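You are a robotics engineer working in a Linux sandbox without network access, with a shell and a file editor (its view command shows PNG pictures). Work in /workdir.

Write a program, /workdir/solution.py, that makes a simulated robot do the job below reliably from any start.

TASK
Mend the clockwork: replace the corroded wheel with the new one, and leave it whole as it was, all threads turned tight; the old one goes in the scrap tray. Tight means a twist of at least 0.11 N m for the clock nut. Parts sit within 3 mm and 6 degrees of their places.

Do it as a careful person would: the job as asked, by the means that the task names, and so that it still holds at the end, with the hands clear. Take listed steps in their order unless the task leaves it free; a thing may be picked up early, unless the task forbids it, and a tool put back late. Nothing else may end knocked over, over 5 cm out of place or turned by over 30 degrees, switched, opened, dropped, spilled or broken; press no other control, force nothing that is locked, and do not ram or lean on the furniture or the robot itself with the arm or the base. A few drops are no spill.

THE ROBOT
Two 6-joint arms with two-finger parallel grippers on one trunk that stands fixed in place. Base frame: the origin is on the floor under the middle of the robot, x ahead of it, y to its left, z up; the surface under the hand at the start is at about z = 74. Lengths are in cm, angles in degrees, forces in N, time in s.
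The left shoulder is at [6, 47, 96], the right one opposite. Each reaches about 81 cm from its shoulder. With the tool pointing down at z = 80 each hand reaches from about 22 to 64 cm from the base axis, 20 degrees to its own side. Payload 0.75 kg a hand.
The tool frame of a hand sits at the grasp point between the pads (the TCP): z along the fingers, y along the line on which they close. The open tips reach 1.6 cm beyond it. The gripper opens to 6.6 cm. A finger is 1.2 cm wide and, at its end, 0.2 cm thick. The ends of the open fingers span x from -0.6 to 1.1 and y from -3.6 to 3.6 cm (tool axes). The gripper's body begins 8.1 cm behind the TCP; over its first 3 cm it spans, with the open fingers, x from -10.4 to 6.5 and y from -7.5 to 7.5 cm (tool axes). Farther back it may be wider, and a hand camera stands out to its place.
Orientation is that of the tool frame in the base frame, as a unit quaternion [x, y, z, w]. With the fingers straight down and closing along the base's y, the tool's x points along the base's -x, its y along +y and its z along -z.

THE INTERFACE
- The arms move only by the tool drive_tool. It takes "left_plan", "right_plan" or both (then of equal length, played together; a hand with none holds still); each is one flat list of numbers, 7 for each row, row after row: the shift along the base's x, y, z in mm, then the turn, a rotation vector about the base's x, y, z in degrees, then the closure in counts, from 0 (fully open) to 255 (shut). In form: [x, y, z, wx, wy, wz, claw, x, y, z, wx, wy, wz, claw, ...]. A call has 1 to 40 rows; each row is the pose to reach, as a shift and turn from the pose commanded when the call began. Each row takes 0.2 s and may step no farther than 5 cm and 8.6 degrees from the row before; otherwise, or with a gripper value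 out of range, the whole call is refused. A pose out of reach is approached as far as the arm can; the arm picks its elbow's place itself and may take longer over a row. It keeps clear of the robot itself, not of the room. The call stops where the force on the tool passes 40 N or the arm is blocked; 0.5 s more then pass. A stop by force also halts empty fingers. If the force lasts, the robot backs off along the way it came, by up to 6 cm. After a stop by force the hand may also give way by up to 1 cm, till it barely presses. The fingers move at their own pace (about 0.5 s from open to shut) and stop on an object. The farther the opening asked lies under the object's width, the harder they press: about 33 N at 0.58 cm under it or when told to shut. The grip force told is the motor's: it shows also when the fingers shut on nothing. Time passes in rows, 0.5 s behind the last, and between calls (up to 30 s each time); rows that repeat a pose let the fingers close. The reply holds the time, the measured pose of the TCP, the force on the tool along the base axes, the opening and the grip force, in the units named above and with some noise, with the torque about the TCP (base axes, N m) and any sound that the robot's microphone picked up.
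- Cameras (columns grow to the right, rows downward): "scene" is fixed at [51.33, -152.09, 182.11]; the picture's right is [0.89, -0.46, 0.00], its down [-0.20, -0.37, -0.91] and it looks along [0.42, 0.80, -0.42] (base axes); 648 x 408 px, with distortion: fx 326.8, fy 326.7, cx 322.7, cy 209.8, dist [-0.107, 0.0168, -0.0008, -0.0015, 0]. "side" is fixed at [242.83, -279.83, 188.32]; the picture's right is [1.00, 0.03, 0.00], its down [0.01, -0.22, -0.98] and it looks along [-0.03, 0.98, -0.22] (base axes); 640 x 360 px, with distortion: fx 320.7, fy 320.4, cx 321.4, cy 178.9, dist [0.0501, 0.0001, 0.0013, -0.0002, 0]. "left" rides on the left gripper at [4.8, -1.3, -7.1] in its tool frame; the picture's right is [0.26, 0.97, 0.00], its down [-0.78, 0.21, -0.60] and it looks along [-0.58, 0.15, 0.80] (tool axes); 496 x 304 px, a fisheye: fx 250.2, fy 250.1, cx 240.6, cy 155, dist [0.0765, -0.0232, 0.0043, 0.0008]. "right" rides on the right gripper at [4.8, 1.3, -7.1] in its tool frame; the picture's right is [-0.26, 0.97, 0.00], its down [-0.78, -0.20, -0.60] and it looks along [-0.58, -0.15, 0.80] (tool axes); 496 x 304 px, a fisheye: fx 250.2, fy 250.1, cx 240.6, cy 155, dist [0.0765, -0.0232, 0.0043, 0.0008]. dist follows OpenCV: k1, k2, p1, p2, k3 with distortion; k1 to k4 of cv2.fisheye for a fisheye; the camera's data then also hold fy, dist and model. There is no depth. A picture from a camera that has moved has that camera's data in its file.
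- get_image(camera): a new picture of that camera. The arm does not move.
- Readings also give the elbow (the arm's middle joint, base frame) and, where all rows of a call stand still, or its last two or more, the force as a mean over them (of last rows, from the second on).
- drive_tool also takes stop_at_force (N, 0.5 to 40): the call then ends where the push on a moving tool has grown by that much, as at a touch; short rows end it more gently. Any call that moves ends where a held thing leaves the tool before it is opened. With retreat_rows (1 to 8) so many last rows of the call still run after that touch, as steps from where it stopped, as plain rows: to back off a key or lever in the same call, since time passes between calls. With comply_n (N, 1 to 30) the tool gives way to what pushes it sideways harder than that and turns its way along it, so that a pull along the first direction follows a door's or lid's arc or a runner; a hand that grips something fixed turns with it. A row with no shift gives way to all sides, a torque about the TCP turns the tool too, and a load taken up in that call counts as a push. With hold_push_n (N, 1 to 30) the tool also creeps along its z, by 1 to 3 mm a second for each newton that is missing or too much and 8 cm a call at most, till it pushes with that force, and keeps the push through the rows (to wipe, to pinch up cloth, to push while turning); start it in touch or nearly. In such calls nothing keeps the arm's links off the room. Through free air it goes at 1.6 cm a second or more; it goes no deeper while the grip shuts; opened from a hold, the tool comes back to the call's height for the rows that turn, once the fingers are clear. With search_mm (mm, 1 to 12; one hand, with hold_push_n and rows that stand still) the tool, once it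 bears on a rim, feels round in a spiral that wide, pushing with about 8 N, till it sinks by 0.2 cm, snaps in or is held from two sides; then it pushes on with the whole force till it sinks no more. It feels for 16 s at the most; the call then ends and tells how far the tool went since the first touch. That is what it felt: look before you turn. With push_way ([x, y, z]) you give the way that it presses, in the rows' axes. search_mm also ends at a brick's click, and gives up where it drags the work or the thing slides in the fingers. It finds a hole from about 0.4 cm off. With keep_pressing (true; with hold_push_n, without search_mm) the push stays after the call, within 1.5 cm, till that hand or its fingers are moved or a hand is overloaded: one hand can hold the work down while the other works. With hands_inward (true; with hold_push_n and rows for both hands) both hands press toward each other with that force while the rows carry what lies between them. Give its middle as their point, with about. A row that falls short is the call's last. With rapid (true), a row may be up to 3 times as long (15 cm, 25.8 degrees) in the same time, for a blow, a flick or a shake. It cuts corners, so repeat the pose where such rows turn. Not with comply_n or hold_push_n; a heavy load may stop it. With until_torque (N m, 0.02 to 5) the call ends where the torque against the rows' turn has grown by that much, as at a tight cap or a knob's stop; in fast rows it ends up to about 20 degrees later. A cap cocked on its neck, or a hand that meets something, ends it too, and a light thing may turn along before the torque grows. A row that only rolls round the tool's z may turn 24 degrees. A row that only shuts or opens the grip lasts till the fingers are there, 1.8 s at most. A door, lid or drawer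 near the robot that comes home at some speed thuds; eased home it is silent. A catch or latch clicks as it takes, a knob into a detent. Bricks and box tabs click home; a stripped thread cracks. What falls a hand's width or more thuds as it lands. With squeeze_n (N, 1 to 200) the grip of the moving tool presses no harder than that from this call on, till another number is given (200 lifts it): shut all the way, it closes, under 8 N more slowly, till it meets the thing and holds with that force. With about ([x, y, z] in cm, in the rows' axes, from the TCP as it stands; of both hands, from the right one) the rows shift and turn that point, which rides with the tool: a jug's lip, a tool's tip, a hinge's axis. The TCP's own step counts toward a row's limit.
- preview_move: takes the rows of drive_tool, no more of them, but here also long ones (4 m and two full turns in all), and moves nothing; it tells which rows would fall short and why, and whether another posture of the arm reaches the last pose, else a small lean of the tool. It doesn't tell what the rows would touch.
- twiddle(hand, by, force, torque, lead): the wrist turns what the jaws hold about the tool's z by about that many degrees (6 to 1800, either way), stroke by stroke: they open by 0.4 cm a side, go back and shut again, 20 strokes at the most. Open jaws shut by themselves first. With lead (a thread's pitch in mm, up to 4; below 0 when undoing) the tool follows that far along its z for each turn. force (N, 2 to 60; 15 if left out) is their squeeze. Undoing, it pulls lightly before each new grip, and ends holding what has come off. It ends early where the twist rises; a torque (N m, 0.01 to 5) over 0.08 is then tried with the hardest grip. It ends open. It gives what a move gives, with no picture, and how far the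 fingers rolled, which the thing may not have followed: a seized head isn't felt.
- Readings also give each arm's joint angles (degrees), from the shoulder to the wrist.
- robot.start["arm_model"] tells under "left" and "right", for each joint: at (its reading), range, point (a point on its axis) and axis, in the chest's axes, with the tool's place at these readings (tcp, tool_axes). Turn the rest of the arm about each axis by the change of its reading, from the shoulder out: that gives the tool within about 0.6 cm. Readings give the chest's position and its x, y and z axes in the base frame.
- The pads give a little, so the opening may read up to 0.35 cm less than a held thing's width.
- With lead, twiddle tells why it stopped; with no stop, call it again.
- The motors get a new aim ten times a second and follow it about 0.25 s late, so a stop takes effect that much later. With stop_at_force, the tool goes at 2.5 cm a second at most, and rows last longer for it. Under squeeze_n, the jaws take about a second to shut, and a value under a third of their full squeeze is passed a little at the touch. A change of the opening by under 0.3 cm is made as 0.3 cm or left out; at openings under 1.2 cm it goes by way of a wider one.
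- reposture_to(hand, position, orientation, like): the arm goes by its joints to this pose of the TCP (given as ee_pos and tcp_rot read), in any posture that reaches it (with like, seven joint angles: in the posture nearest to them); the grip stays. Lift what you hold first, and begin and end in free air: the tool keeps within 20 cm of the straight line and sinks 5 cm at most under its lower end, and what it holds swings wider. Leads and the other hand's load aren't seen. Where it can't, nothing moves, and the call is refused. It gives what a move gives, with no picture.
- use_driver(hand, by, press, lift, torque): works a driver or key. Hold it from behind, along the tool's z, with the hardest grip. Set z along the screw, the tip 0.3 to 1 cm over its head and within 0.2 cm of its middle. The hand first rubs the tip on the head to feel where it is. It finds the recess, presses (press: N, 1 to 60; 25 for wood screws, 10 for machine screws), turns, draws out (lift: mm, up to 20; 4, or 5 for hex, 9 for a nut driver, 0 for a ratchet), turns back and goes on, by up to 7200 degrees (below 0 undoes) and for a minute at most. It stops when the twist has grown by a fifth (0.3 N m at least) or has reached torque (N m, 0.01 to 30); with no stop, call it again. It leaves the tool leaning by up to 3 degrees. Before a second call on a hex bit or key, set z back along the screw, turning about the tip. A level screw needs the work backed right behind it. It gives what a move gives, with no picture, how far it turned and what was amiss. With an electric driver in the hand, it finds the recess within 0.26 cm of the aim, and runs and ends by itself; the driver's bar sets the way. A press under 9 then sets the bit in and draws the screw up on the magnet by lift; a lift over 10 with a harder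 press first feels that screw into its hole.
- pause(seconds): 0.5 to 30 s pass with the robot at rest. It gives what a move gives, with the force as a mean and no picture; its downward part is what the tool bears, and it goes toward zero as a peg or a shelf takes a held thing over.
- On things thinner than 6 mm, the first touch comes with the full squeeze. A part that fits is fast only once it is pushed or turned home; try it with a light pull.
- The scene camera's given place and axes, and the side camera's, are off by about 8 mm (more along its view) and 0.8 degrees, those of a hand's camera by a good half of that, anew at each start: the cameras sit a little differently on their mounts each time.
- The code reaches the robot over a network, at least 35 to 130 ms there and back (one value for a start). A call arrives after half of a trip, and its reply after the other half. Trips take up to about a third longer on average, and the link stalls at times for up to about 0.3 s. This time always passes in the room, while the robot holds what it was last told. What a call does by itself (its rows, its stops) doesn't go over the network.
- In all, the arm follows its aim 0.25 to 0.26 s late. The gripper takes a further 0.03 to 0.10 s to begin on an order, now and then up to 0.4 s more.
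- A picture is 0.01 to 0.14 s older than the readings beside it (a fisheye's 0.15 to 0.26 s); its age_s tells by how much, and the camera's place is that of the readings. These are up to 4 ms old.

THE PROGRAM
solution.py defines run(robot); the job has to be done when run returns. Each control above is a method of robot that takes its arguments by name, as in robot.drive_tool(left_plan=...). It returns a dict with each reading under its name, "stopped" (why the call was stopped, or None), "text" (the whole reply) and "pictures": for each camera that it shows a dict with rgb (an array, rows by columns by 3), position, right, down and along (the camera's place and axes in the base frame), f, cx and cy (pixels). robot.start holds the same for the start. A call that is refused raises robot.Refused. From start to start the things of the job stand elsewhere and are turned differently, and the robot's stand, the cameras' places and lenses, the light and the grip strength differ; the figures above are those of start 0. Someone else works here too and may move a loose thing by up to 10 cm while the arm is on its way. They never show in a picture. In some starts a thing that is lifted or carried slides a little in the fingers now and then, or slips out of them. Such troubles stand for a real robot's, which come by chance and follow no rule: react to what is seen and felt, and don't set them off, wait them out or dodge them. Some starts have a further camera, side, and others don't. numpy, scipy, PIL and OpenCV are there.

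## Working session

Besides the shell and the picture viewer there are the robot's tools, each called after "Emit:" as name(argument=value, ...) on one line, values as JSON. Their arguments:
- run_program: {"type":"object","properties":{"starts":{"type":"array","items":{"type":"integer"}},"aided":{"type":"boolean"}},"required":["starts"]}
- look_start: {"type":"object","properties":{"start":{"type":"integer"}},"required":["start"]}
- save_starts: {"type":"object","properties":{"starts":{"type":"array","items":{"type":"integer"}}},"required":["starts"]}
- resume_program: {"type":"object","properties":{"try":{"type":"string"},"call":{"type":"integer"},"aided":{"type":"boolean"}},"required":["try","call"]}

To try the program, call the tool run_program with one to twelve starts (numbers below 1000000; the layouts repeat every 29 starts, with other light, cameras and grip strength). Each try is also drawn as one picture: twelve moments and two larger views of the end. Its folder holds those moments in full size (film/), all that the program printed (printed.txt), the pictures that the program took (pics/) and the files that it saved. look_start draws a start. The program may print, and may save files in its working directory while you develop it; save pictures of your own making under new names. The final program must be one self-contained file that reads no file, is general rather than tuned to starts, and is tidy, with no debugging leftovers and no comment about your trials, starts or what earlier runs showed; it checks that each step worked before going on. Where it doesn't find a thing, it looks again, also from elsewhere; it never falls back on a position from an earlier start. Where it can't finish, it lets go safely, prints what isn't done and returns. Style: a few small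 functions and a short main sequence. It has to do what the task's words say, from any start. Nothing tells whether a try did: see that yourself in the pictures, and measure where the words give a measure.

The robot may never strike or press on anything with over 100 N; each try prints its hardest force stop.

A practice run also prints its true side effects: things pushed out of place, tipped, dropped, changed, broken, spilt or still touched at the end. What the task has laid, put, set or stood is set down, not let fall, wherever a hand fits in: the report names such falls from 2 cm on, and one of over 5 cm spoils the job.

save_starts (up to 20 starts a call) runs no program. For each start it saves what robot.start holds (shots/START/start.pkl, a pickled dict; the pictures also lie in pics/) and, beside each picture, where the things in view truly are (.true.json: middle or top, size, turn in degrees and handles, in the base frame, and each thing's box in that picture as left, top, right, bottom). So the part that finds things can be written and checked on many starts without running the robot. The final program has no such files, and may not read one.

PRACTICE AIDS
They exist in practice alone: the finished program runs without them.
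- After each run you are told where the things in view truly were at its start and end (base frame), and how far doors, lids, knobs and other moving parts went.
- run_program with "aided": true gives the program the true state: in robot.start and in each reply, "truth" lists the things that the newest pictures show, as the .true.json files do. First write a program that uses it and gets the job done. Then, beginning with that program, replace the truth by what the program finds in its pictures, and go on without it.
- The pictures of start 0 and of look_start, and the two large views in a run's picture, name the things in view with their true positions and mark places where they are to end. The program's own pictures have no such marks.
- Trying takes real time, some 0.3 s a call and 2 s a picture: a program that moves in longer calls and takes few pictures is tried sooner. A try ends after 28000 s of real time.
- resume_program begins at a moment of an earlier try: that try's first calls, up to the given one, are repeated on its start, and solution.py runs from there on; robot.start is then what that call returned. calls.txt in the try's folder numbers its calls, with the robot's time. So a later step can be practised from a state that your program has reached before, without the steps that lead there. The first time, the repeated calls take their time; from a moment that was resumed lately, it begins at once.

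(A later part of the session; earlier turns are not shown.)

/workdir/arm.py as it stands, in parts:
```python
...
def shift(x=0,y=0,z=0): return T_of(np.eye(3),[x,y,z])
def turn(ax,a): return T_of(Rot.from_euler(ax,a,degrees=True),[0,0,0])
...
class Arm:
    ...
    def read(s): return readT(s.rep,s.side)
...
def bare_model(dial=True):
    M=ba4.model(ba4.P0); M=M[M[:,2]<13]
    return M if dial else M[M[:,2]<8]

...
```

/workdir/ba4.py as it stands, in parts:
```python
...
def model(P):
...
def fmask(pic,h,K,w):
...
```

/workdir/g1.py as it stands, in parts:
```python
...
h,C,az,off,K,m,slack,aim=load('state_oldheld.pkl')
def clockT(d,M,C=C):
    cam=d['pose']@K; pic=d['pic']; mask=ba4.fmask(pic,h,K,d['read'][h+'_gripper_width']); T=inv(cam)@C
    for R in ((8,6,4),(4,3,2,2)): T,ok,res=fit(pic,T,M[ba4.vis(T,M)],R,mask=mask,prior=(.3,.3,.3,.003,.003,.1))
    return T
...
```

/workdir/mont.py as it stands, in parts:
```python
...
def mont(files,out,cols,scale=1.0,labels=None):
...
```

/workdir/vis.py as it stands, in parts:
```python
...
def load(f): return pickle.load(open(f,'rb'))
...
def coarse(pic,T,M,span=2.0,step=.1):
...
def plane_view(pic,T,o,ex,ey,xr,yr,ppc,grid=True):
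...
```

```bash
cd /workdir; cat ba2.py ba3.py ba4.py; cat g1.py g2.py g3.py; cat lay.py sm.py zm.py ym.py mont.py tab.py st1.py an3.py
```

```text
from vis import *
from mont import mont
def mount(h):
    sg=1 if h=='right' else -1
    al=np.array([-.577,-.1525*sg,.8024]); r=np.array([-.256*sg,.9667,0]); dn=np.cross(al,r)
    return T_of(Rot.from_matrix(np.array([r,dn,al]).T),[4.75,1.3*sg,-7.1])
def fmodel(P,w):
    L=[]
    for s in (1,-1):
        y=s*(w/2+P['g'])
        A0=(P['xa'],y,P['za']); A1=(P['xa']-P['ka']*5,y,P['za']-5)
        B0=(P['xb'],y,P['zb'])
        D0=np.array((P['xd'],s*(w/2+P['yd']),1.6)); D1=D0+3.0*np.array((P['kdx'],s*P['kdy'],-1))
        for k,(p,q,n) in enumerate(((np.array(A0)*.95+.05*np.array(A1),A1,30),(np.array(B0)*.8+.2*np.array(A0),np.array(A0)*.8+.2*np.array(B0),6),(D1,D0*.95+.05*D1,24))):
            if s>0 and k<2 and w<3.2: continue
            L.append(line(p,q,-LIGHT,n) if s>0 else line(q,p,-LIGHT,n))
    return np.vstack(L)
P0=dict(g=0.,xa=-.45,za=1.6,ka=.28,xb=.6,zb=1.6,xd=.6,yd=.2,kdx=.28,kdy=.25)
if __name__=='__main__':
    d=load('runs/004_start3/snap_012.pkl'); pic=d['pic']; K=mount('right')
    # back-project a few corners on the inner faces
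    for uv,y in (((152,124),-3.3),((159,142),-3.3),((133,300),-3.3),((314,84),3.3),((316,105),3.3),((400,300),3.3)):
        r=K[:3,:3]@rays(pic,uv); print(uv,(K[:3,3]+r*(y-K[1,3])/r[1]).round(2))
    ims=[]
    for n in (12,13,14,15):
        d=load(f'runs/004_start3/snap_{n:03d}.pkl')
        ims.append(draw(d['pic'],inv(K),fmodel(P0,d['read']['right_gripper_width']),None,2))
    mont(ims,'v/m1.png',2,1)
from vis import *
from mont import mont
from ba2 import mount
from scipy.sparse import lil_matrix
def fmodel(P,w,h='right'):
    L=[]
    for s in (1,-1):
        near=(s>0)==(h=='right')
        y=s*(w/2*P['sw']+P['g'])
        A0=np.array((P['xa'],y,P['za'])); A1=A0+(-P['ka']*6,s*P['ga'],-6)
        B0=np.array((P['xb'],y,P['zb']))
        D0=np.array((P['xd'],y+s*P['yd'],P['zb'])); D1=D0+4.0*np.array((P['kdx'],s*P['kdy'],-1))
        for k,(p,q,n) in enumerate(((A0*.97+.03*A1,A1,30),(B0*.75+.25*A0,A0*.8+.2*B0,8),(D1,D0*.97+.03*D1,24))):
            if near and k<2 and w<3.2: continue
            L.append(line(p,q,-LIGHT,n) if s>0 else line(q,p,-LIGHT,n))
    return np.vstack(L)
P0=dict(g=0.,sw=1.,ga=0.,xa=-.3,za=1.6,ka=.2,xb=.6,zb=1.6,xd=.6,yd=.1,kdx=.28,kdy=.25)
def fcoarse(pic,T,M):
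    img=cv2.GaussianBlur(pic['rgb'].astype(np.float32),(0,0),1.5)
    g=np.arange(-.9,.91,.1); S=np.stack(np.meshgrid(g,g,g[::2]),-1).reshape(-1,3)
    uv,n=normals(pic,T,M)
    U=project(pic,ap(T,M[:,:3])[None]+S[:,None])
    a=sample(img,U-2.5*n).mean(-1); b=sample(img,U+2.5*n).mean(-1)
    sc=np.clip((b-a)/(b+a),-.3,.3).sum(1)
    return dT(np.r_[S[sc.argmax()],0,0,0])@T
if __name__=='__main__':
    G=[('right',[(d['pic'],d['read']['right_gripper_width']) for d in [load(f'runs/004_start3/snap_{n:03d}.pkl') for n in (12,13,14,15,16,18)]])]
    for s in range(29):
        d=load(f'shots/{s}/start.pkl')
        for h in('left','right'): G.append((h,[(d['pictures'][h],d[h+'_gripper_width'])]))
    P=dict(P0); X=[]
    for h,ims in G:
        T=fcoarse(ims[0][0],inv(mount(h)),fmodel(P,ims[0][1],h))
        E=inv(mount(h))@inv(T); X.append(np.r_[E[:3,3],0,0,0])
    X=np.array(X)
    free=['g','ga','xa','za','ka','xb','xd','yd','kdx','kdy']
    P.update(ga=.2)
    for R in (10,7,5,3,2):
        obs=[[edges(pic,inv(mount(h)@dT(x)),fmodel(P,w,h),R)[:3] for pic,w in ims] for (h,ims),x in zip(G,X)]
        def f(v):
            Q=dict(P); Q.update(zip(free,v[:len(free)])); X=v[len(free):].reshape(-1,6); out=[]
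            for (h,ims),x,ob in zip(G,X,obs):
                T=inv(mount(h)@dT(x))
                out.append(np.concatenate([((project(pic,ap(T,fmodel(Q,w,h)[ok,:3]))-q[ok])*n[ok]).sum(1) for (pic,w),(q,n,ok) in zip(ims,ob)]+[.2*x/[.3,.3,.3,.006,.006,.006]]))
            return out
        v=np.r_[[P[k] for k in free],X.ravel()]; o=f(v); N=sum(map(len,o)); S=lil_matrix((N,len(v)),dtype=int); S[:,:len(free)]=1; i=0
        for k,a in enumerate(o): S[i:i+len(a),len(free)+6*k:len(free)+6*k+6]=1; i+=len(a)
        from scipy.optimize._numdiff import approx_derivative
        for it in range(6):
            r=np.concatenate(f(v)); J=approx_derivative(lambda v:np.concatenate(f(v)),v,method='2-point',sparsity=S).toarray()
            w=1/np.sqrt(1+(r/max(.3,R/8))**2); i=0
            for a in o: i+=len(a); w[i-6:i]=1
            w[:len(o[0])]*=3; A=np.eye(len(v))[:len(free)]*10; v=v-np.linalg.lstsq(np.vstack([J*w[:,None],A]),np.r_[r*w,10*(v[:len(free)]-[P0[k] for k in free])],rcond=None)[0]
        P.update(zip(free,v[:len(free)])); X=v[len(free):].reshape(-1,6)
        print({k:round(float(v),3) for k,v in P.items()},np.median(abs(r)))
    X2=X*[1,1,1,57.3,57.3,57.3]
    print(X2[0].round(2),X2[8].round(2)); print(X2[1::2].mean(0).round(2),X2[2::2].mean(0).round(2),X2.std(0).round(2)); print(np.linalg.norm(X[:,:3],axis=1).round(2))
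    print([round(float(np.median(abs(a))),2) for a in f(v)])
    pickle.dump((P,X),open('ba3.pkl','wb'))
    mont([draw(G[k][1][j][0],inv(mount(G[k][0])@dT(X[k])),fmodel(P,G[k][1][j][1],G[k][0]),obs[k][j][2],2) for k,j in ((0,0),(0,3),(1,0),(4,0))],'v/m1.png',2,1)
from vis import *
import ba3
from ba2 import mount
from mont import mont
np.set_printoptions(suppress=True,linewidth=170)
FP,FX=load('/workdir/ba3.pkl')
P0=dict(ro=7.75,ri=5.1,half=9.62,zp=6.48,sx=8.32,zs=6.65,rs=.375,znut=13.75,rh=.229,er=.74,ez=9.55,erad=8.6)
def model(P):
    L=[circle((0,0,9.7),P['ro'],WHITE,120),circle((0,0,9.7),P['ri'],-WHITE,80)]
    h=P['half']; cs=[(h,-h),(h,h),(-h,h),(-h,-h)]
    for i in range(4):
        L.append(line((*cs[i],P['zp']),(*cs[(i+1)%4],P['zp']),-BRASS,40))
        L.append(circle((*(np.sign(cs[i])*P['sx']),P['zs']),P['rs'],LIGHT,12))
    L.append(circle((0,0,P['znut']),P['rh'],BRASS*-1,12))
    for a in (90,215,325):
        L.append(circle((P['erad']*np.cos(np.radians(a)),P['erad']*np.sin(np.radians(a)),P['ez']),P['er'],BRASS,16,a-110,a+110))
    return np.vstack(L)
def vis(T,M):
    c=inv(T)[:3,3]; t=(9.6-M[:,2])/(c[2]-M[:,2]); X=M[:,:3]+t[:,None]*(c-M[:,:3])
    t2=(8.8-M[:,2])/(c[2]-M[:,2]); X2=M[:,:3]+t2[:,None]*(c-M[:,:3])
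    ok=~((M[:,2]<8)&((np.hypot(X[:,0],X[:,1])<8.2)|(np.hypot(X2[:,0],X2[:,1])<8.2)))
    out=np.stack([M[:,4],-M[:,3]],1); facing=((c-M[:,:3])[:,:2]*out).sum(1)>0
    return ok&~(facing&(M[:,6]>0.9))
def fmask(pic,h,K,w):
    m=np.zeros((304,496),np.uint8)
    for s in (1,-1):
        pts=[]
        for z,x0,x1,y0,y1 in ((1.6,-.35,.66,0,.2),(-3,-2,1.6,.46,2.25),(-4.6,-2.6,2.6,.6,3.)):
            pts+=[(x,s*(w/2+y),z) for x in (x0,x1) for y in (y0,y1)]
        pts+=[(x,s*(w/2+y),-6.3) for x in (-2,2.6) for y in (.7,3.4)]
        uv=project(pic,ap(inv(K),pts)); cv2.fillConvexPoly(m,cv2.convexHull(uv.astype(np.int32)),1)
    return cv2.dilate(m,np.ones((7,7)))>0
if __name__=='__main__':
    M=model(P0); D={}
    for st in (16,12,5,3):
        s0=load(f'shots/{st}/start.pkl'); ds=[load(f) for f in sorted(glob.glob(f'runs/006_start{st}/snap*.pkl'))]; h=ds[0]['cam']
        t=[t for t in ds[0]['truth'] if t['name']=='clock movement'][0]
        C=T_of(Rot.from_euler('z',t['yaw'],degrees=True),[*t['centre'][:2],74]); K=mount(h)@dT(FX[1+2*st+(h=='right')]); out=[]; ims=[]
        for d in ds:
            Tr=readT(d['read'],h); pic=d['pic']; mask=fmask(pic,h,K,6.6)
            T=coarse(pic,inv(Tr@K)@C,M[:200:3],3,.3)
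            for Rs in ((10,8,6,4),(4,3,2,2)): Mv=M[vis(T,M)]; T,ok,res=fit(pic,T,Mv,Rs,mask=mask,prior=(3,3,3,.1,.1,.1))
            E=C@inv(K@T); print(st,d['tag'],twist(Tr,E).round(2),ok.sum(),np.median(abs(res)).round(2))
            out.append((d,T,mask)); im=draw(pic,T,Mv,ok,1); im[mask]//=2; ims.append(im)
        D[st]=(h,C,K,s0['arm_model'][h],out)
        if st==12: mont(ims,'v/m1.png',4,1)
    pickle.dump(D,open('ba4.pkl','wb'))
from arm import *
from mont import mont
h,C,az,off,K,m,slack,aim=load('state_oldheld.pkl')
def clockT(d,M,C=C):
    cam=d['pose']@K; pic=d['pic']; mask=ba4.fmask(pic,h,K,d['read'][h+'_gripper_width']); T=inv(cam)@C
    for R in ((8,6,4),(4,3,2,2)): T,ok,res=fit(pic,T,M[ba4.vis(T,M)],R,mask=mask,prior=(.3,.3,.3,.003,.003,.1))
    return T
if __name__=='__main__':
    d=load('runs/019_start3/snap_000.pkl'); T=clockT(d,bare_model())
    a=plane_view(d['pic'],T,(0,0,9.7),(1,0,0),(0,1,0),(-10,10),(-10,10),45)
    ims=[a]
    d=load('runs/020_start3/snap_011.pkl'); T=clockT(d,bare_model(False))
    b=side_view(d['pic'],T,pol(8.6,215,0),(-2.5,2.5),(5.5,11.5),75)
    d=load('runs/020_start3/snap_013.pkl'); T=clockT(d,bare_model(False))
    c=side_view(d['pic'],T,pol(8.6,215,0),(-2.5,2.5),(5.5,11.5),75)
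    d=load('runs/020_start3/snap_004.pkl'); T=clockT(d,bare_model(False))
    e=side_view(d['pic'],T,pol(8.6,215,0),(-2.5,2.5),(5.5,11.5),75)
    f=side_view(d['pic'],T,pol(8.6,90,0),(-2.5,2.5),(5.5,11.5),75)
    cv2.imwrite('v/m1.png',np.hstack([a,np.vstack([np.hstack([b,c]),np.hstack([e,f])])[:900]]))
from g1 import *
ds=[load(f) for f in ['runs/019_start3/snap_000.pkl','runs/017_start3/snap_000.pkl','runs/016_start3/snap_029.pkl','runs/016_start3/snap_022.pkl']+[f'runs/016_start3/snap_{n:03d}.pkl' for n in (6,7,8,9)]]
Ts=[clockT(d,bare_model()) for d in ds]; ims=[]
for k in range(1,13):
    a=np.radians(90-30*k); u=np.array([np.cos(a),np.sin(a),0]); t=np.array([np.sin(a),-np.cos(a),0]); acc=[]
    for d,T in zip(ds,Ts):
        uv=project(d['pic'],ap(T,[6.2*u+s*t+r*u+[0,0,9.7] for s in (-1,1) for r in (-1,1)])); mk=ba4.fmask(d['pic'],h,K,d['read'][h+'_gripper_width'])
        if (uv<2).any() or (uv>[493,301]).any() or mk[uv[:,1].astype(int),uv[:,0].astype(int)].any(): continue
        acc.append(plane_view(d['pic'],T,(0,0,9.7),t,u,(-1.2,1.2),(5,8),100,False).astype(float))
    im=np.mean(acc,0).astype(np.uint8); pr=im[120:230,:,2].mean(0); g=np.gradient(gaussian_filter1d(pr,2)); th=(pr.max()+pr.min())/2; dark=np.where(pr<th+20)[0]
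    print(k,len(acc),dark[0]/100-1.2,dark[-1]/100-1.2)
    for x in range(20,240,50): im[:,x]=(0,0,255)
    for y in range(0,300,50): im[y,:8]=(0,0,255)
    ims.append(im)
mont(ims,'v/m1.png',6,1,[str(k) for k in range(1,13)])
from g1 import *
ims=[]
d=load('runs/020_start3/snap_011.pkl'); T=clockT(d,bare_model(False)); P=(-2.94,-2.94)
ims+=[plane_view(d['pic'],T,(*P,z),(1,0,0),(0,1,0),(-3.6,3.6),(-3.6,3.6),60) for z in (7.2,8.5)]
d=load('runs/020_start3/snap_004.pkl'); T=clockT(d,bare_model(False))
ims+=[plane_view(d['pic'],T,(0,0,z),(1,0,0),(0,1,0),(-3.6,3.6),(-3.6,3.6),60) for z in (7.9,11.1)]
d=load('runs/017_start3/snap_002.pkl'); T=clockT(d,bare_model())
ims+=[side_view(d['pic'],T,(0,0),(-3.6,3.6),(7,14.2),60)]
d=load('runs/020_start3/snap_013.pkl'); T=clockT(d,bare_model(False))
ims+=[side_view(d['pic'],T,P,(-3.6,3.6),(4,11.2),60)]
d=load('runs/020_start3/snap_005.pkl'); T=clockT(d,bare_model(False))
ims+=[side_view(d['pic'],T,(0,0),(-3.6,3.6),(7,14.2),60)]
mont(ims,'v/m2.png',4,1,['']*8)
import pickle,json,numpy as np,glob
def things(s):
    T={}
    for f in glob.glob(f'/workdir/shots/{s}/pics/*.true.json'):
        for t in json.load(open(f))['things']:
            if 'centre' in t: T[t['name']]=t
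    return T
if __name__=='__main__':
  for s in range(29):
    d=pickle.load(open(f'shots/{s}/start.pkl','rb')); T=things(s)
    c=T['clock movement']; g=lambda n:(T[n]['centre'][:2],T[n]['yaw']) if n in T else None
    print(s,c['centre'][:2],c['yaw'],c['foot_top_z'][0],'wheel',g('new wheel'),'tray',g('scrap tray'),'L',np.round(d['left_ee_pos']),'R',np.round(d['right_ee_pos']),np.round(d['chest position'],1))
import sys,pickle,cv2
from mont import mont
run=sys.argv[1]; cols=int(sys.argv[2]); sc=float(sys.argv[3]); flip='f' in sys.argv
ns=[int(a) for a in sys.argv[4:] if a!='f']
ds=[pickle.load(open(f'{run}/snap_{n:03d}.pkl','rb')) for n in ns]
mont([(d['pic']['rgb'][::-1,::-1,::-1] if flip else d['pic']['rgb'][...,::-1]).copy() for d in ds],'v/m1.png',cols,sc,[f"{n} {d['tag']}" for n,d in zip(ns,ds)])
import sys,pickle,cv2,numpy as np
from mont import mont
# usage: zm.py scale cols run:n:x:y:half ...
sc=float(sys.argv[1]); cols=int(sys.argv[2]); ims=[]; labs=[]
for a in sys.argv[3:]:
    r,n,x,y,h=a.split(':'); import glob; d=pickle.load(open(glob.glob(f'runs/{int(r):03d}_*')[0]+f'/snap_{int(n):03d}.pkl','rb')); x,y,h=int(x),int(y),int(h)
    im=cv2.getRectSubPix(d['pic']['rgb'],(2*h+1,2*h+1),(x,y))[...,::-1]
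    ims.append(np.clip(255*(im/255.)**.75,0,255).astype(np.uint8)); labs.append(a+' '+d['tag'])
mont(ims,'v/m1.png',cols,sc,labs)
import sys,pickle,cv2,numpy as np,glob
from mont import mont
sc=float(sys.argv[1]); ims=[]; ys=[]; labs=[]
for a in sys.argv[2:]:
    r,n,x,y,h=a.split(':'); d=pickle.load(open(glob.glob(f'runs/{int(r):03d}_*')[0]+f'/snap_{int(n):03d}.pkl','rb')); x,y,h=int(x),int(y),int(h)
    im=cv2.getRectSubPix(d['pic']['rgb'],(2*h+1,2*h+1),(x,y)).astype(float)
    ims.append(im[...,::-1].astype(np.uint8)); labs.append(a+' '+d['tag'])
    Y=(im[...,1]-im[...,2])/(im[...,1]+im[...,2]+20); ys.append(cv2.cvtColor(np.clip(60+Y*400,0,255).astype(np.uint8),cv2.COLOR_GRAY2BGR))
mont(ims+ys,'v/m1.png',len(ims),sc,labs*2)
import sys,cv2,numpy as np
def mont(files,out,cols,scale=1.0,labels=None):
    ims=[cv2.imread(f) if isinstance(f,str) else f for f in files]
    ims=[cv2.resize(i,None,fx=scale,fy=scale,interpolation=cv2.INTER_CUBIC if scale>1 else cv2.INTER_AREA) for i in ims]
    h=max(i.shape[0] for i in ims); w=max(i.shape[1] for i in ims)
    rows=(len(ims)+cols-1)//cols
    M=np.zeros((rows*h,cols*w,3),np.uint8)
    for k,i in enumerate(ims):
        M[k//cols*h:k//cols*h+i.shape[0],k%cols*w:k%cols*w+i.shape[1]]=i
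        lab=labels[k] if labels else (files[k][-28:] if isinstance(files[k],str) else str(k))
        cv2.putText(M,lab,(k%cols*w+3,k//cols*h+14),0,0.45,(0,255,255),1)
    cv2.imwrite(out,M)
if __name__=='__main__':
    mont(sys.argv[4:],sys.argv[1],int(sys.argv[2]),float(sys.argv[3]))
from vis import *
from mont import mont
import sys,json
def proj_any(pic,P):
    Q=ap(inv(camT(pic)),P)
    if pic.get('model')=='fisheye' or len(pic['dist'])==4: return project(pic,Q),Q[...,2]>.2*np.linalg.norm(Q,axis=-1)
    x,y=Q[...,0]/Q[...,2],Q[...,1]/Q[...,2]; k1,k2,p1,p2,k3=pic['dist']; r=x*x+y*y; s=1+r*(k1+r*(k2+r*k3))
    return np.stack([pic['cx']+pic['f']*(x*s+2*p1*x*y+p2*(r+2*x*x)),pic['cy']+pic['fy']*(y*s+p1*(r+2*y*y)+2*p2*x*y)],-1),(Q[...,2]>0)&(r<2)
if __name__=='__main__':
  ims=[]; ss=[int(a) for a in sys.argv[1:]]
  for s in ss:
    d=load(f'shots/{s}/start.pkl'); pic=d['pictures']['scene']; ppc=3
    X,Y=np.meshgrid(np.arange(90,10,-1/ppc),np.arange(80,-80,-1/ppc),indexing='ij')
    uv,ok=proj_any(pic,np.stack([X,Y,0*X+74],-1)); im=sample(pic['rgb'],uv)[...,::-1].copy(); im[~ok]=0
    for x in range(20,90,10): cv2.line(im,(0,(90-x)*ppc),(8,(90-x)*ppc),(0,0,255)); cv2.putText(im,str(x),(9,(90-x)*ppc+4),0,.35,(0,0,255))
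    for y in range(-70,80,10): cv2.line(im,((80-y)*ppc,232),((80-y)*ppc,240),(0,0,255)); cv2.putText(im,str(y),((80-y)*ppc-8,230),0,.3,(0,0,255))
    ims.append(im)
  mont(ims,'v/m1.png',4,1,[str(s) for s in ss])
from vis import *
import json,ba4
from ba2 import mount
from mont import mont
ims=[]
for s in range(29):
    d=load(f'shots/{s}/start.pkl'); out=[]
    for h in ('left','right'):
        pic=d['pictures'][h]; im=cv2.GaussianBlur(pic['rgb'].astype(np.float32),(0,0),1); R,G,B=im.transpose(2,0,1)
        W=(R-B)/(R+B+20); Y=(G-B)/(G+B+20); m=ba4.fmask(pic,h,mount(h),6.6); core=cv2.erode(m.astype(np.uint8),np.ones((31,31)))>0
        out.append(f'{h[0]} finger {np.median(W[core]):.3f} {np.median(Y[core]):.3f}')
        for t in json.load(open(glob.glob(f'shots/{s}/pics/*_{h}.true.json')[0]))['things']:
            if t['name'] in('new wheel','scrap tray') and 'box' in t:
                l,tp,r,b=t['box']; cx,cy=(l+r)//2,(tp+b)//2; w=max(2,(r-l)//4); hh=max(2,(b-tp)//4)
                if not(20<cx<476 and 10<cy<294) or m[cy,cx]: continue
                sl=np.s_[cy-hh:cy+hh,cx-w:cx+w]; ring=np.zeros_like(m); ring[max(0,tp-12):b+12,max(0,l-12):r+12]=1; ring[max(0,tp-2):b+2,max(0,l-2):r+2]=0; ring&=~m
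                out.append(f"{t['name'][-5:]} {np.median(W[sl]):.2f} {np.median(Y[sl]):.2f} wood {np.median(W[ring]):.2f} {np.median(Y[ring]):.2f}")
        if s in (0,1,2,4,7,8,13,14,15,19,22,27):
            v=pic['rgb'][...,::-1].copy(); ims.append(v)
    print(s,' | '.join(out))
mont(ims,'v/m1.png',6,.64,[str(s) for s in (0,1,2,4,7,8,13,14,15,19,22,27) for _ in 'lr'])
from arm import *
import sys
run=sys.argv[1]
ds=[load(f) for f in sorted(glob.glob(f'runs/{run}/snap*.pkl'))][:10]
M=ba4.model(ba4.P0); D=M[(M[:,2]>9)&(M[:,2]<13)]; B=M[M[:,2]<8]
h,C,az,off,K,m,slack,aim=load('state_hands.pkl')
T=None
for d in ds:
    cam=d['pose']@K; pic=d['pic']; mask=ba4.fmask(pic,h,K,d['read'][h+'_gripper_width'])
    if T is None or 'pre' in d['tag']: T=inv(cam)@C
    for R in ((8,6,4),(4,3,2,2)): T,ok,res=fit(pic,T,D[ba4.vis(T,D)],R,mask=mask,prior=(3,3,3,.1,.1,.1))
    if 'pre' in d['tag']: P0=d['pose']; T0=T
    if 'pre' in d['tag'] or 'dial' in d['tag']:
        G=shift(0,0,9.25); print(d['tag'],ok.sum(),np.median(abs(res)).round(2),'tool',twist(P0,d['pose']),'dial in tool',twist(K@T0@G,K@T@G),'dial',twist(C@G,cam@T@G))
```

View /workdir/start0/pics/000_scene.png

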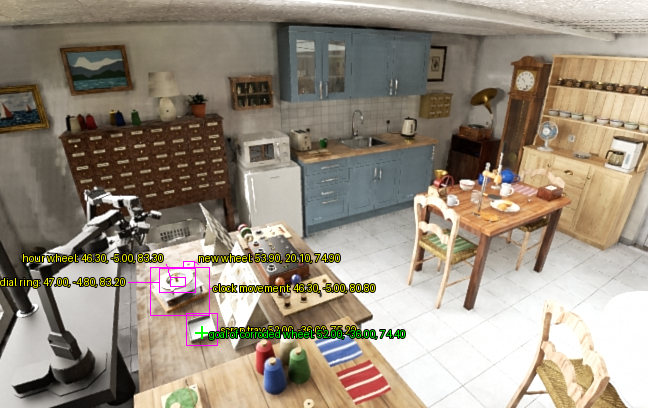

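```bash
cd /workdir; ls runs runs/020_start3 | head -120; python3 -c "
import json,glob
for f in glob.glob('shots/3/pics/*scene*.true.json'):
    print(open(f).read()[:5000])
"
```

```text
runs:
003_start3
004_start3
005_start16
005_start3
006_start12
006_start16
006_start3
006_start5
007_start3
008_start3
009_start3
010_start3
011_start3
012_start3
013_start3
014_start3
015_start3
016_start3
017_start3
018_start3
019_start3
020_start3

runs/020_start3:
calls.txt
film
film.png
pics
printed.txt
snap_000.pkl
snap_001.pkl
snap_002.pkl
snap_003.pkl
snap_004.pkl
snap_005.pkl
snap_006.pkl
snap_007.pkl
snap_008.pkl
snap_009.pkl
snap_010.pkl
snap_011.pkl
snap_012.pkl
snap_013.pkl
snap_014.pkl
snap_015.pkl
snap_016.pkl
snap_017.pkl
snap_018.pkl
snap_019.pkl
snap_020.pkl
snap_021.pkl
snap_022.pkl
solution.py
{"time_s": 0.0, "things": [{"name": "clock movement", "centre": [43.0, -9.1, 80.8], "size": [22.0, 22.0, 13.6], "yaw": -108.0, "tilt": 0, "foot_top_z": [74.0, 87.6], "box": [309, 209, 402, 296]}, {"name": "hour wheel", "centre": [43.0, -9.1, 83.3], "size": [6.4, 6.5, 3.6], "yaw": -108.0, "tilt": 0, "foot_top_z": [81.5, 85.1], "box": [347, 228, 372, 249]}, {"name": "new wheel", "centre": [37.1, 14.3, 74.9], "size": [5.9, 6.1, 1.7], "yaw": -37.0, "tilt": 0, "foot_top_z": [74.0, 75.7], "box": [264, 261, 287, 281]}, {"name": "dial ring", "centre": [43.6, -9.3, 83.2], "size": [16.0, 17.6, 0.9], "yaw": -108.0, "tilt": 0, "foot_top_z": [82.8, 83.7], "box": [327, 210, 390, 260]}, {"name": "minute hand", "centre": [46.1, -10.1, 85.8], "size": [1.8, 8.4, 1.0], "yaw": -108.0, "tilt": 0, "foot_top_z": [85.3, 86.3], "box": [358, 211, 368, 232]}, {"name": "hour hand", "centre": [45.2, -9.8, 84.7], "size": [2.1, 6.8, 1.0], "yaw": -108.0, "tilt": 0, "foot_top_z": [84.2, 85.2], "box": [357, 219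, 366, 236]}, {"name": "clock nut", "centre": [43.0, -9.1, 87.1], "size": [2.1, 2.2, 1.5], "yaw": -108.0, "tilt": 0, "foot_top_z": [86.3, 87.8], "box": [358, 220, 366, 229]}, {"name": "corroded wheel", "centre": [41.1, -5.4, 81.7], "size": [5.9, 6.1, 1.7], "yaw": -108.0, "tilt": 0, "foot_top_z": [80.8, 82.5], "box": [336, 236, 358, 254]}, {"name": "scrap tray", "top": [52.0, -36.0, 74.4], "size": [12.4, 10.4], "yaw": -90.0}, {"name": "scrap tray", "centre": [52.0, -36.0, 75.2], "size": [13.0, 11.0, 2.4], "yaw": -90.0, "tilt": 0, "foot_top_z": [74.0, 76.4], "box": [418, 214, 467, 245]}]}
```

```bash
cd /workdir; python3 - <<'E'
import pickle,glob
for r in ('016','017','019','020'):
    print(r,[ (i,pickle.load(open(f,'rb'))['tag']) for i,f in enumerate(sorted(glob.glob(f'runs/{r}_start3/snap*.pkl')))])
E
python3 sm.py runs/016_start3 4 1 3 4 5 8 9 10 11 12 13 14 15 16 17 18 19 20; cp v/m1.png v/a.png; python3 sm.py runs/020_start3 4 1 0 1 2 3 4 5 6 7 8 9 10 11 12 14 15 16;  cp v/m1.png v/b.png
```

```text
016 [(0, 'fingers'), (1, 'fingers'), (2, 'fingers'), (3, 'clock'), (4, 'clock'), (5, 'clock'), (6, 'clock'), (7, 'clock'), (8, 'clock'), (9, 'clock'), (10, 'nut pre'), (11, 'nut held'), (12, 'over table clock nut'), (13, 'down clock nut'), (14, 'parked clock nut'), (15, 'clock'), (16, 'minute hand pre'), (17, 'minute hand gripped'), (18, 'minute hand held'), (19, 'over table minute hand'), (20, 'down minute hand'), (21, 'parked minute hand'), (22, 'clock'), (23, 'hour hand pre'), (24, 'hour hand gripped'), (25, 'hour hand held'), (26, 'over table hour hand'), (27, 'down hour hand'), (28, 'parked hour hand'), (29, 'clock')]
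017 [(0, 'clock'), (1, 'clock'), (2, 'dial pre'), (3, 'dial gripped'), (4, 'dial lifting'), (5, 'dial lifting'), (6, 'dial lifting'), (7, 'dial lifting'), (8, 'dial held'), (9, 'over table dial ring'), (10, 'down dial ring'), (11, 'parked dial ring'), (12, 'clock'), (13, 'clock'), (14, 'hw pre'), (15, 'hw gripped'), (16, 'hw lifting'), (17, 'hw lifting'), (18, 'hw lifting'), (19, 'hw lifting'), (20, 'hw lifting'), (21, 'hw lifting'), (22, 'hw lifting'), (23, 'hw lifting'), (24, 'hw lifting'), (25, 'over table hour wheel'), (26, 'down hour wheel'), (27, 'parked hour wheel'), (28, 'clock'), (29, 'clock')]
019 [(0, 'clock'), (1, 'dial pre'), (2, 'dial gripped'), (3, 'dial tilting'), (4, 'dial tilting'), (5, 'dial tilting'), (6, 'dial tilting'), (7, 'dial lifting'), (8, 'dial lifting'), (9, 'dial lifting'), (10, 'dial lifting'), (11, 'dial lifting'), (12, 'dial lifting'), (13, 'dial lifting')]
020 [(0, 'dial held'), (1, 'over table dial ring'), (2, 'down dial ring'), (3, 'parked dial ring'), (4, 'clock'), (5, 'hw gripped'), (6, 'hw lifted'), (7, 'over table hour wheel'), (8, 'down hour wheel'), (9, 'parked hour wheel'), (10, 'clock'), (11, 'clock'), (12, 'old pre'), (13, 'old gripped'), (14, 'old lifted'), (15, 'old over'), (16, 'old in'), (17, 'old over'), (18, 'old in'), (19, 'old over'), (20, 'old in'), (21, 'old over'), (22, 'old in')]
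```

View /workdir/v/a.png

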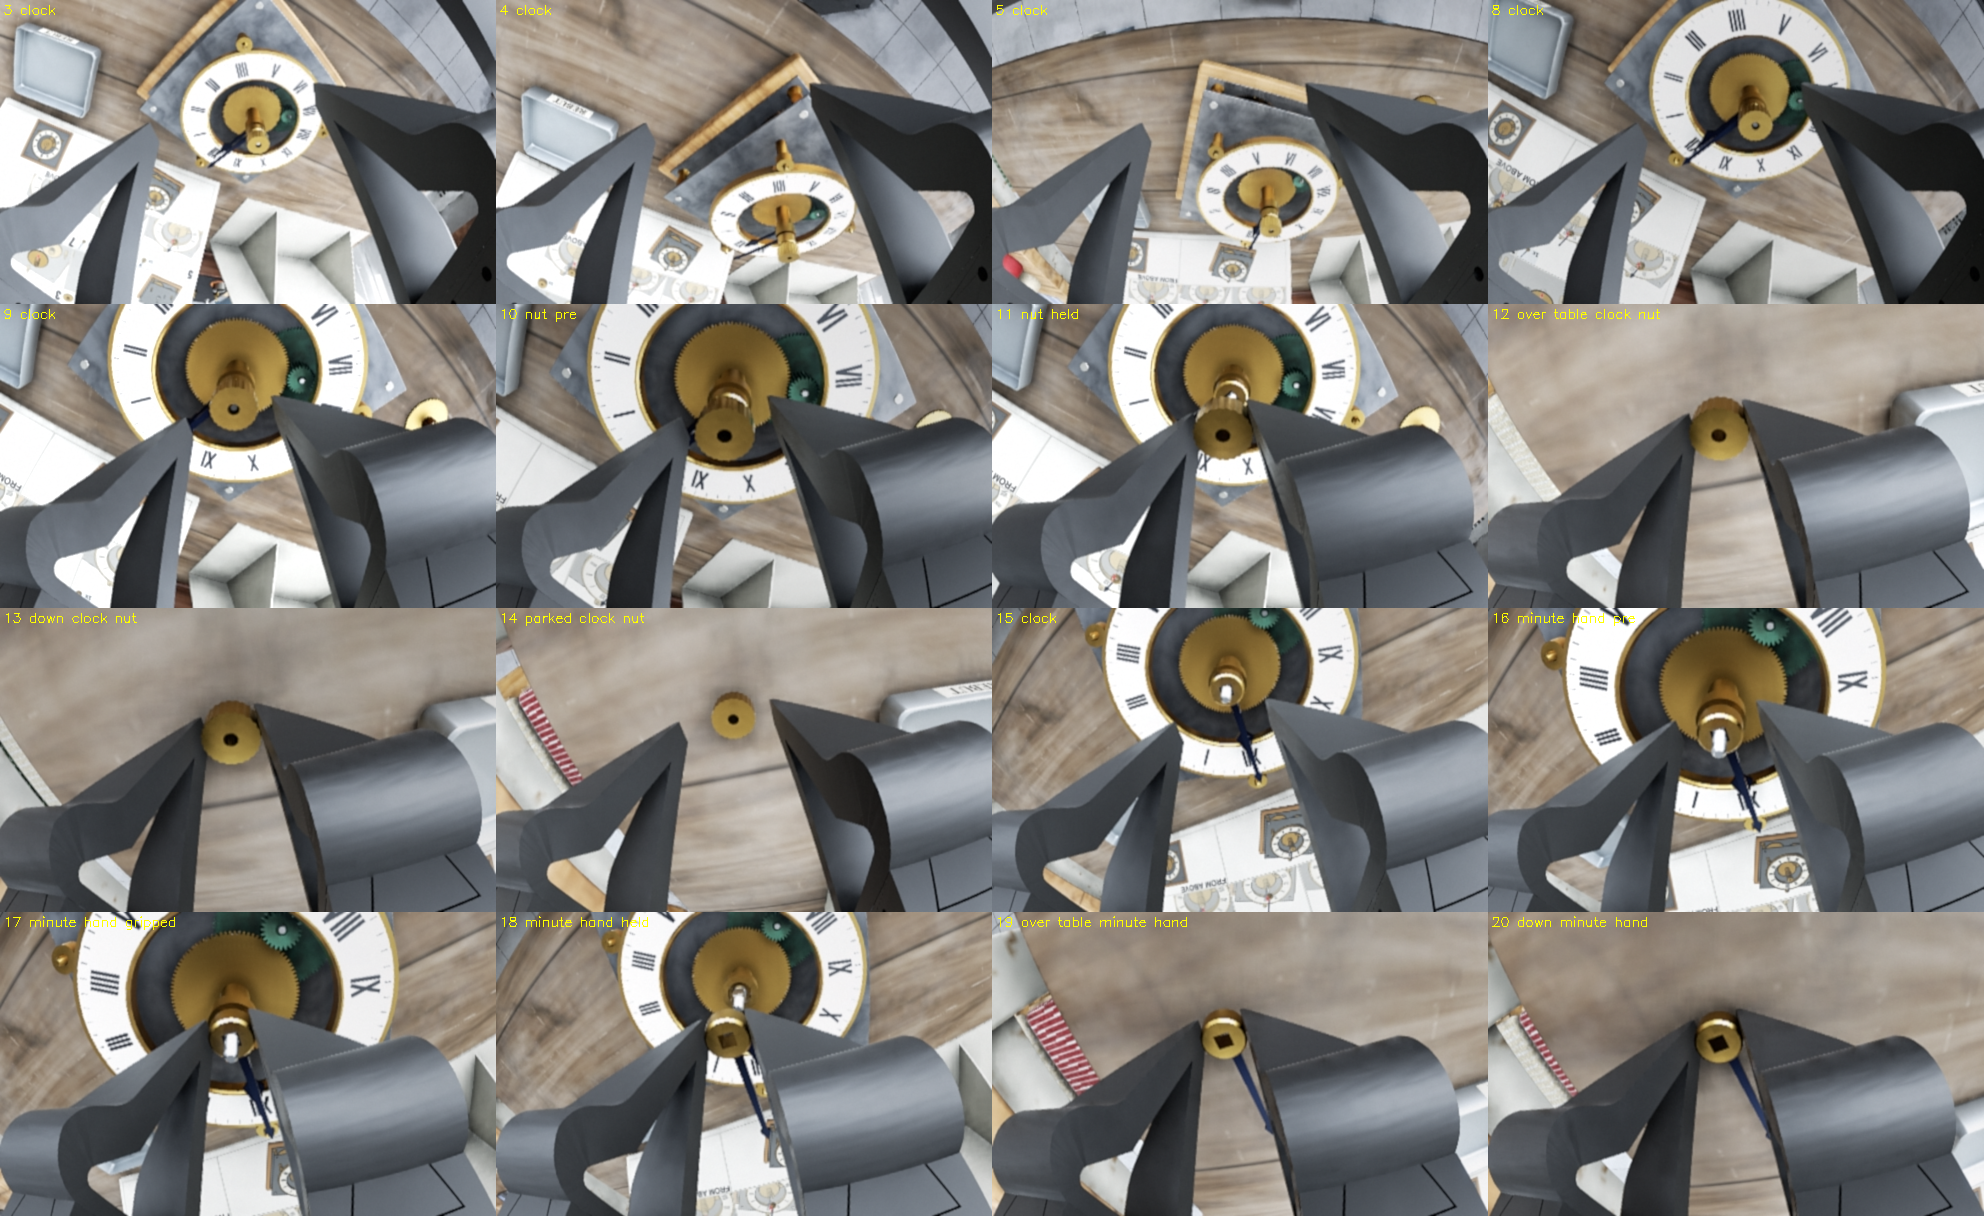

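View /workdir/v/b.png

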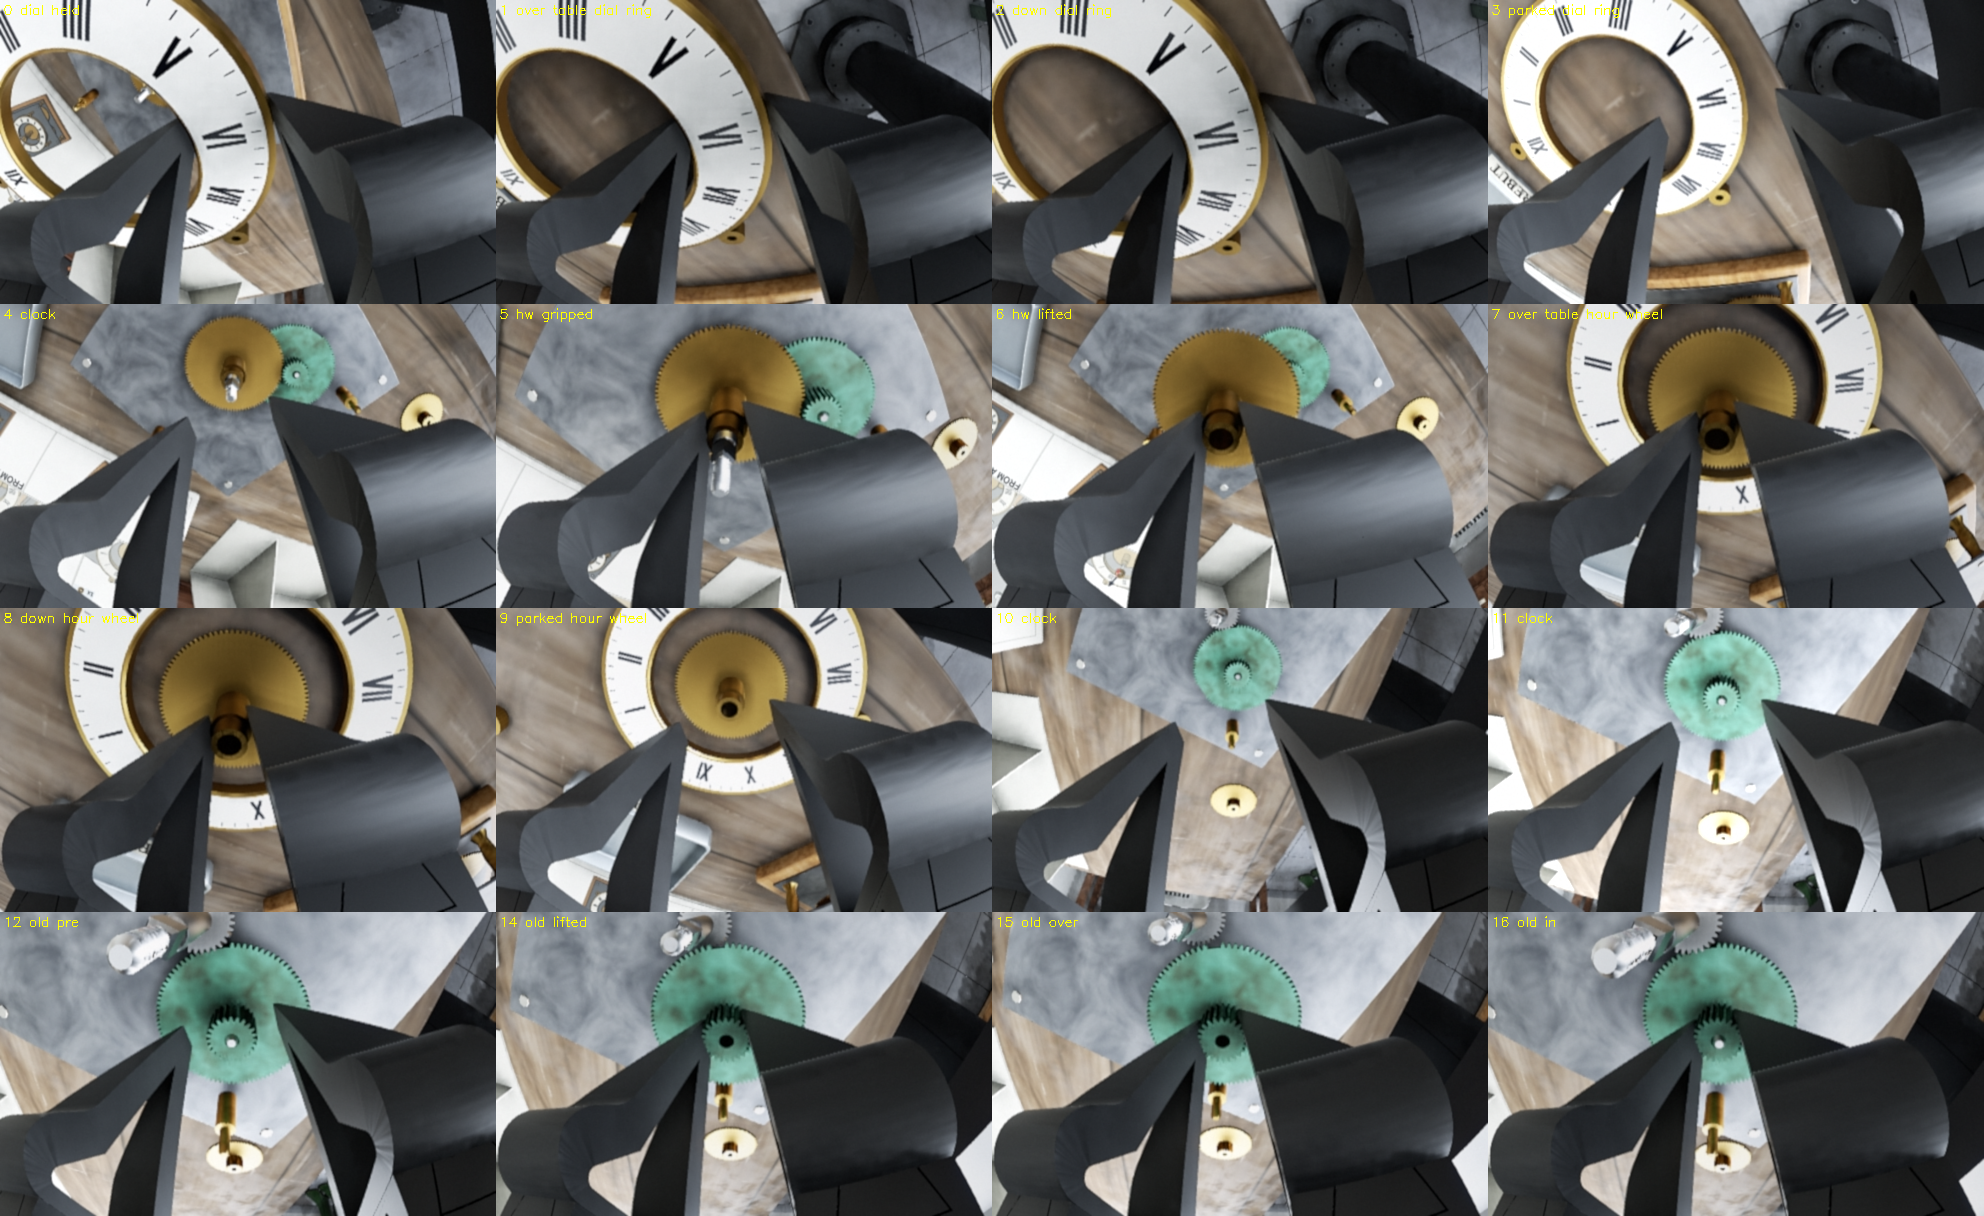

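```bash
cd /workdir; cat > g4.py <<'E'
from g1 import *
d=load('runs/017_start3/snap_002.pkl'); T=clockT(d,bare_model())
M=ba4.model(ba4.P0); D=M[(M[:,2]>9.6)&(M[:,2]<13)]
ims=[]
d=load('runs/019_start3/snap_001.pkl'); T=clockT(d,bare_model())
ims.append(plane_view(d['pic'],T,(0,0,9.7),(1,0,0),(0,1,0),(-9.5,9.5),(-9,1),70))
d=load('runs/020_start3/snap_003.pkl'); pic=d['pic']; cam=d['pose']@K
T=inv(cam)@shift(35.4,-34.2,74-8.8)@turn('z',-108); mask=ba4.fmask(pic,h,K,4.6)
T=coarse(pic,T,D[::3],2,.2)
for R in ((8,6,4),(4,3,2,2)): T,ok,res=fit(pic,T,D[ba4.vis(T,D)],R,mask=mask,prior=(.3,.3,.3,.01,.01,.1))
ims.append(plane_view(d['pic'],T,(0,0,9.55),(1,0,0),(0,1,0),(-9.5,-5),(-7,-3),130))
mont(ims,'v/m1.png',2,1,['',''])
for f in ('016_start3/snap_011','020_start3/snap_006','020_start3/snap_001','016_start3/snap_003'):
    d=load(f'runs/{f}.pkl'); im=d['pic']['rgb'][...,::-1].copy(); m=ba4.fmask(d['pic'],h,K,d['read'][h+'_gripper_width']); im[m]=im[m]//2+np.array([0,0,100],np.uint8); ims.append(im)
mont(ims[2:],'v/m2.png',4,1,['']*4)
print(m.shape); print({k:v for k,v in load('shots/3/start.pkl')['arm_model']['right'].items()})
print(np.round([load(f'shots/{s}/start.pkl')[h+'_tcp_rot'] for s in range(29) for h in('left','right')],2).std(0))
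E
python3 g4.py
```

```text
(304, 496)
{'at': [37.83, -3.65, 0.0, 86.42, -0.01, 98.38, 37.65], 'range': [[-175.0, 175.0], [-104.0, 70.0], [0.0, 0.0], [2.0, 178.0], [-175.0, 175.0], [-105.0, 126.0], [-175.0, 175.0]], 'point': [[6.0, -47.0, -4.8], [6.0, -47.0, 0.0], [6.0, -47.0, 0.0], [9.19, -44.53, 30.32], [24.86, -32.35, 32.83], [32.69, -26.27, 34.09], [32.53, -26.4, 23.62]], 'axis': [[0.0, 0.0, 1.0], [-0.6134, 0.7898, 0.0], [0.0, 0.0, 0.0], [-0.6134, 0.7898, 0.0], [0.7835, 0.6085, 0.1257], [-0.6134, 0.7898, -0.0002], [-0.0158, -0.0125, -0.9998]], 'slides': [False, False, False, False, False, False, False], 'tcp': [32.38, -26.52, 14.12], 'tool_axes': [[-0.9999, -0.0023, 0.0151], [-0.0025, 0.9999, -0.0125], [-0.015, -0.0125, -0.9998]]}
[0.   0.   0.01 0.  ]
```

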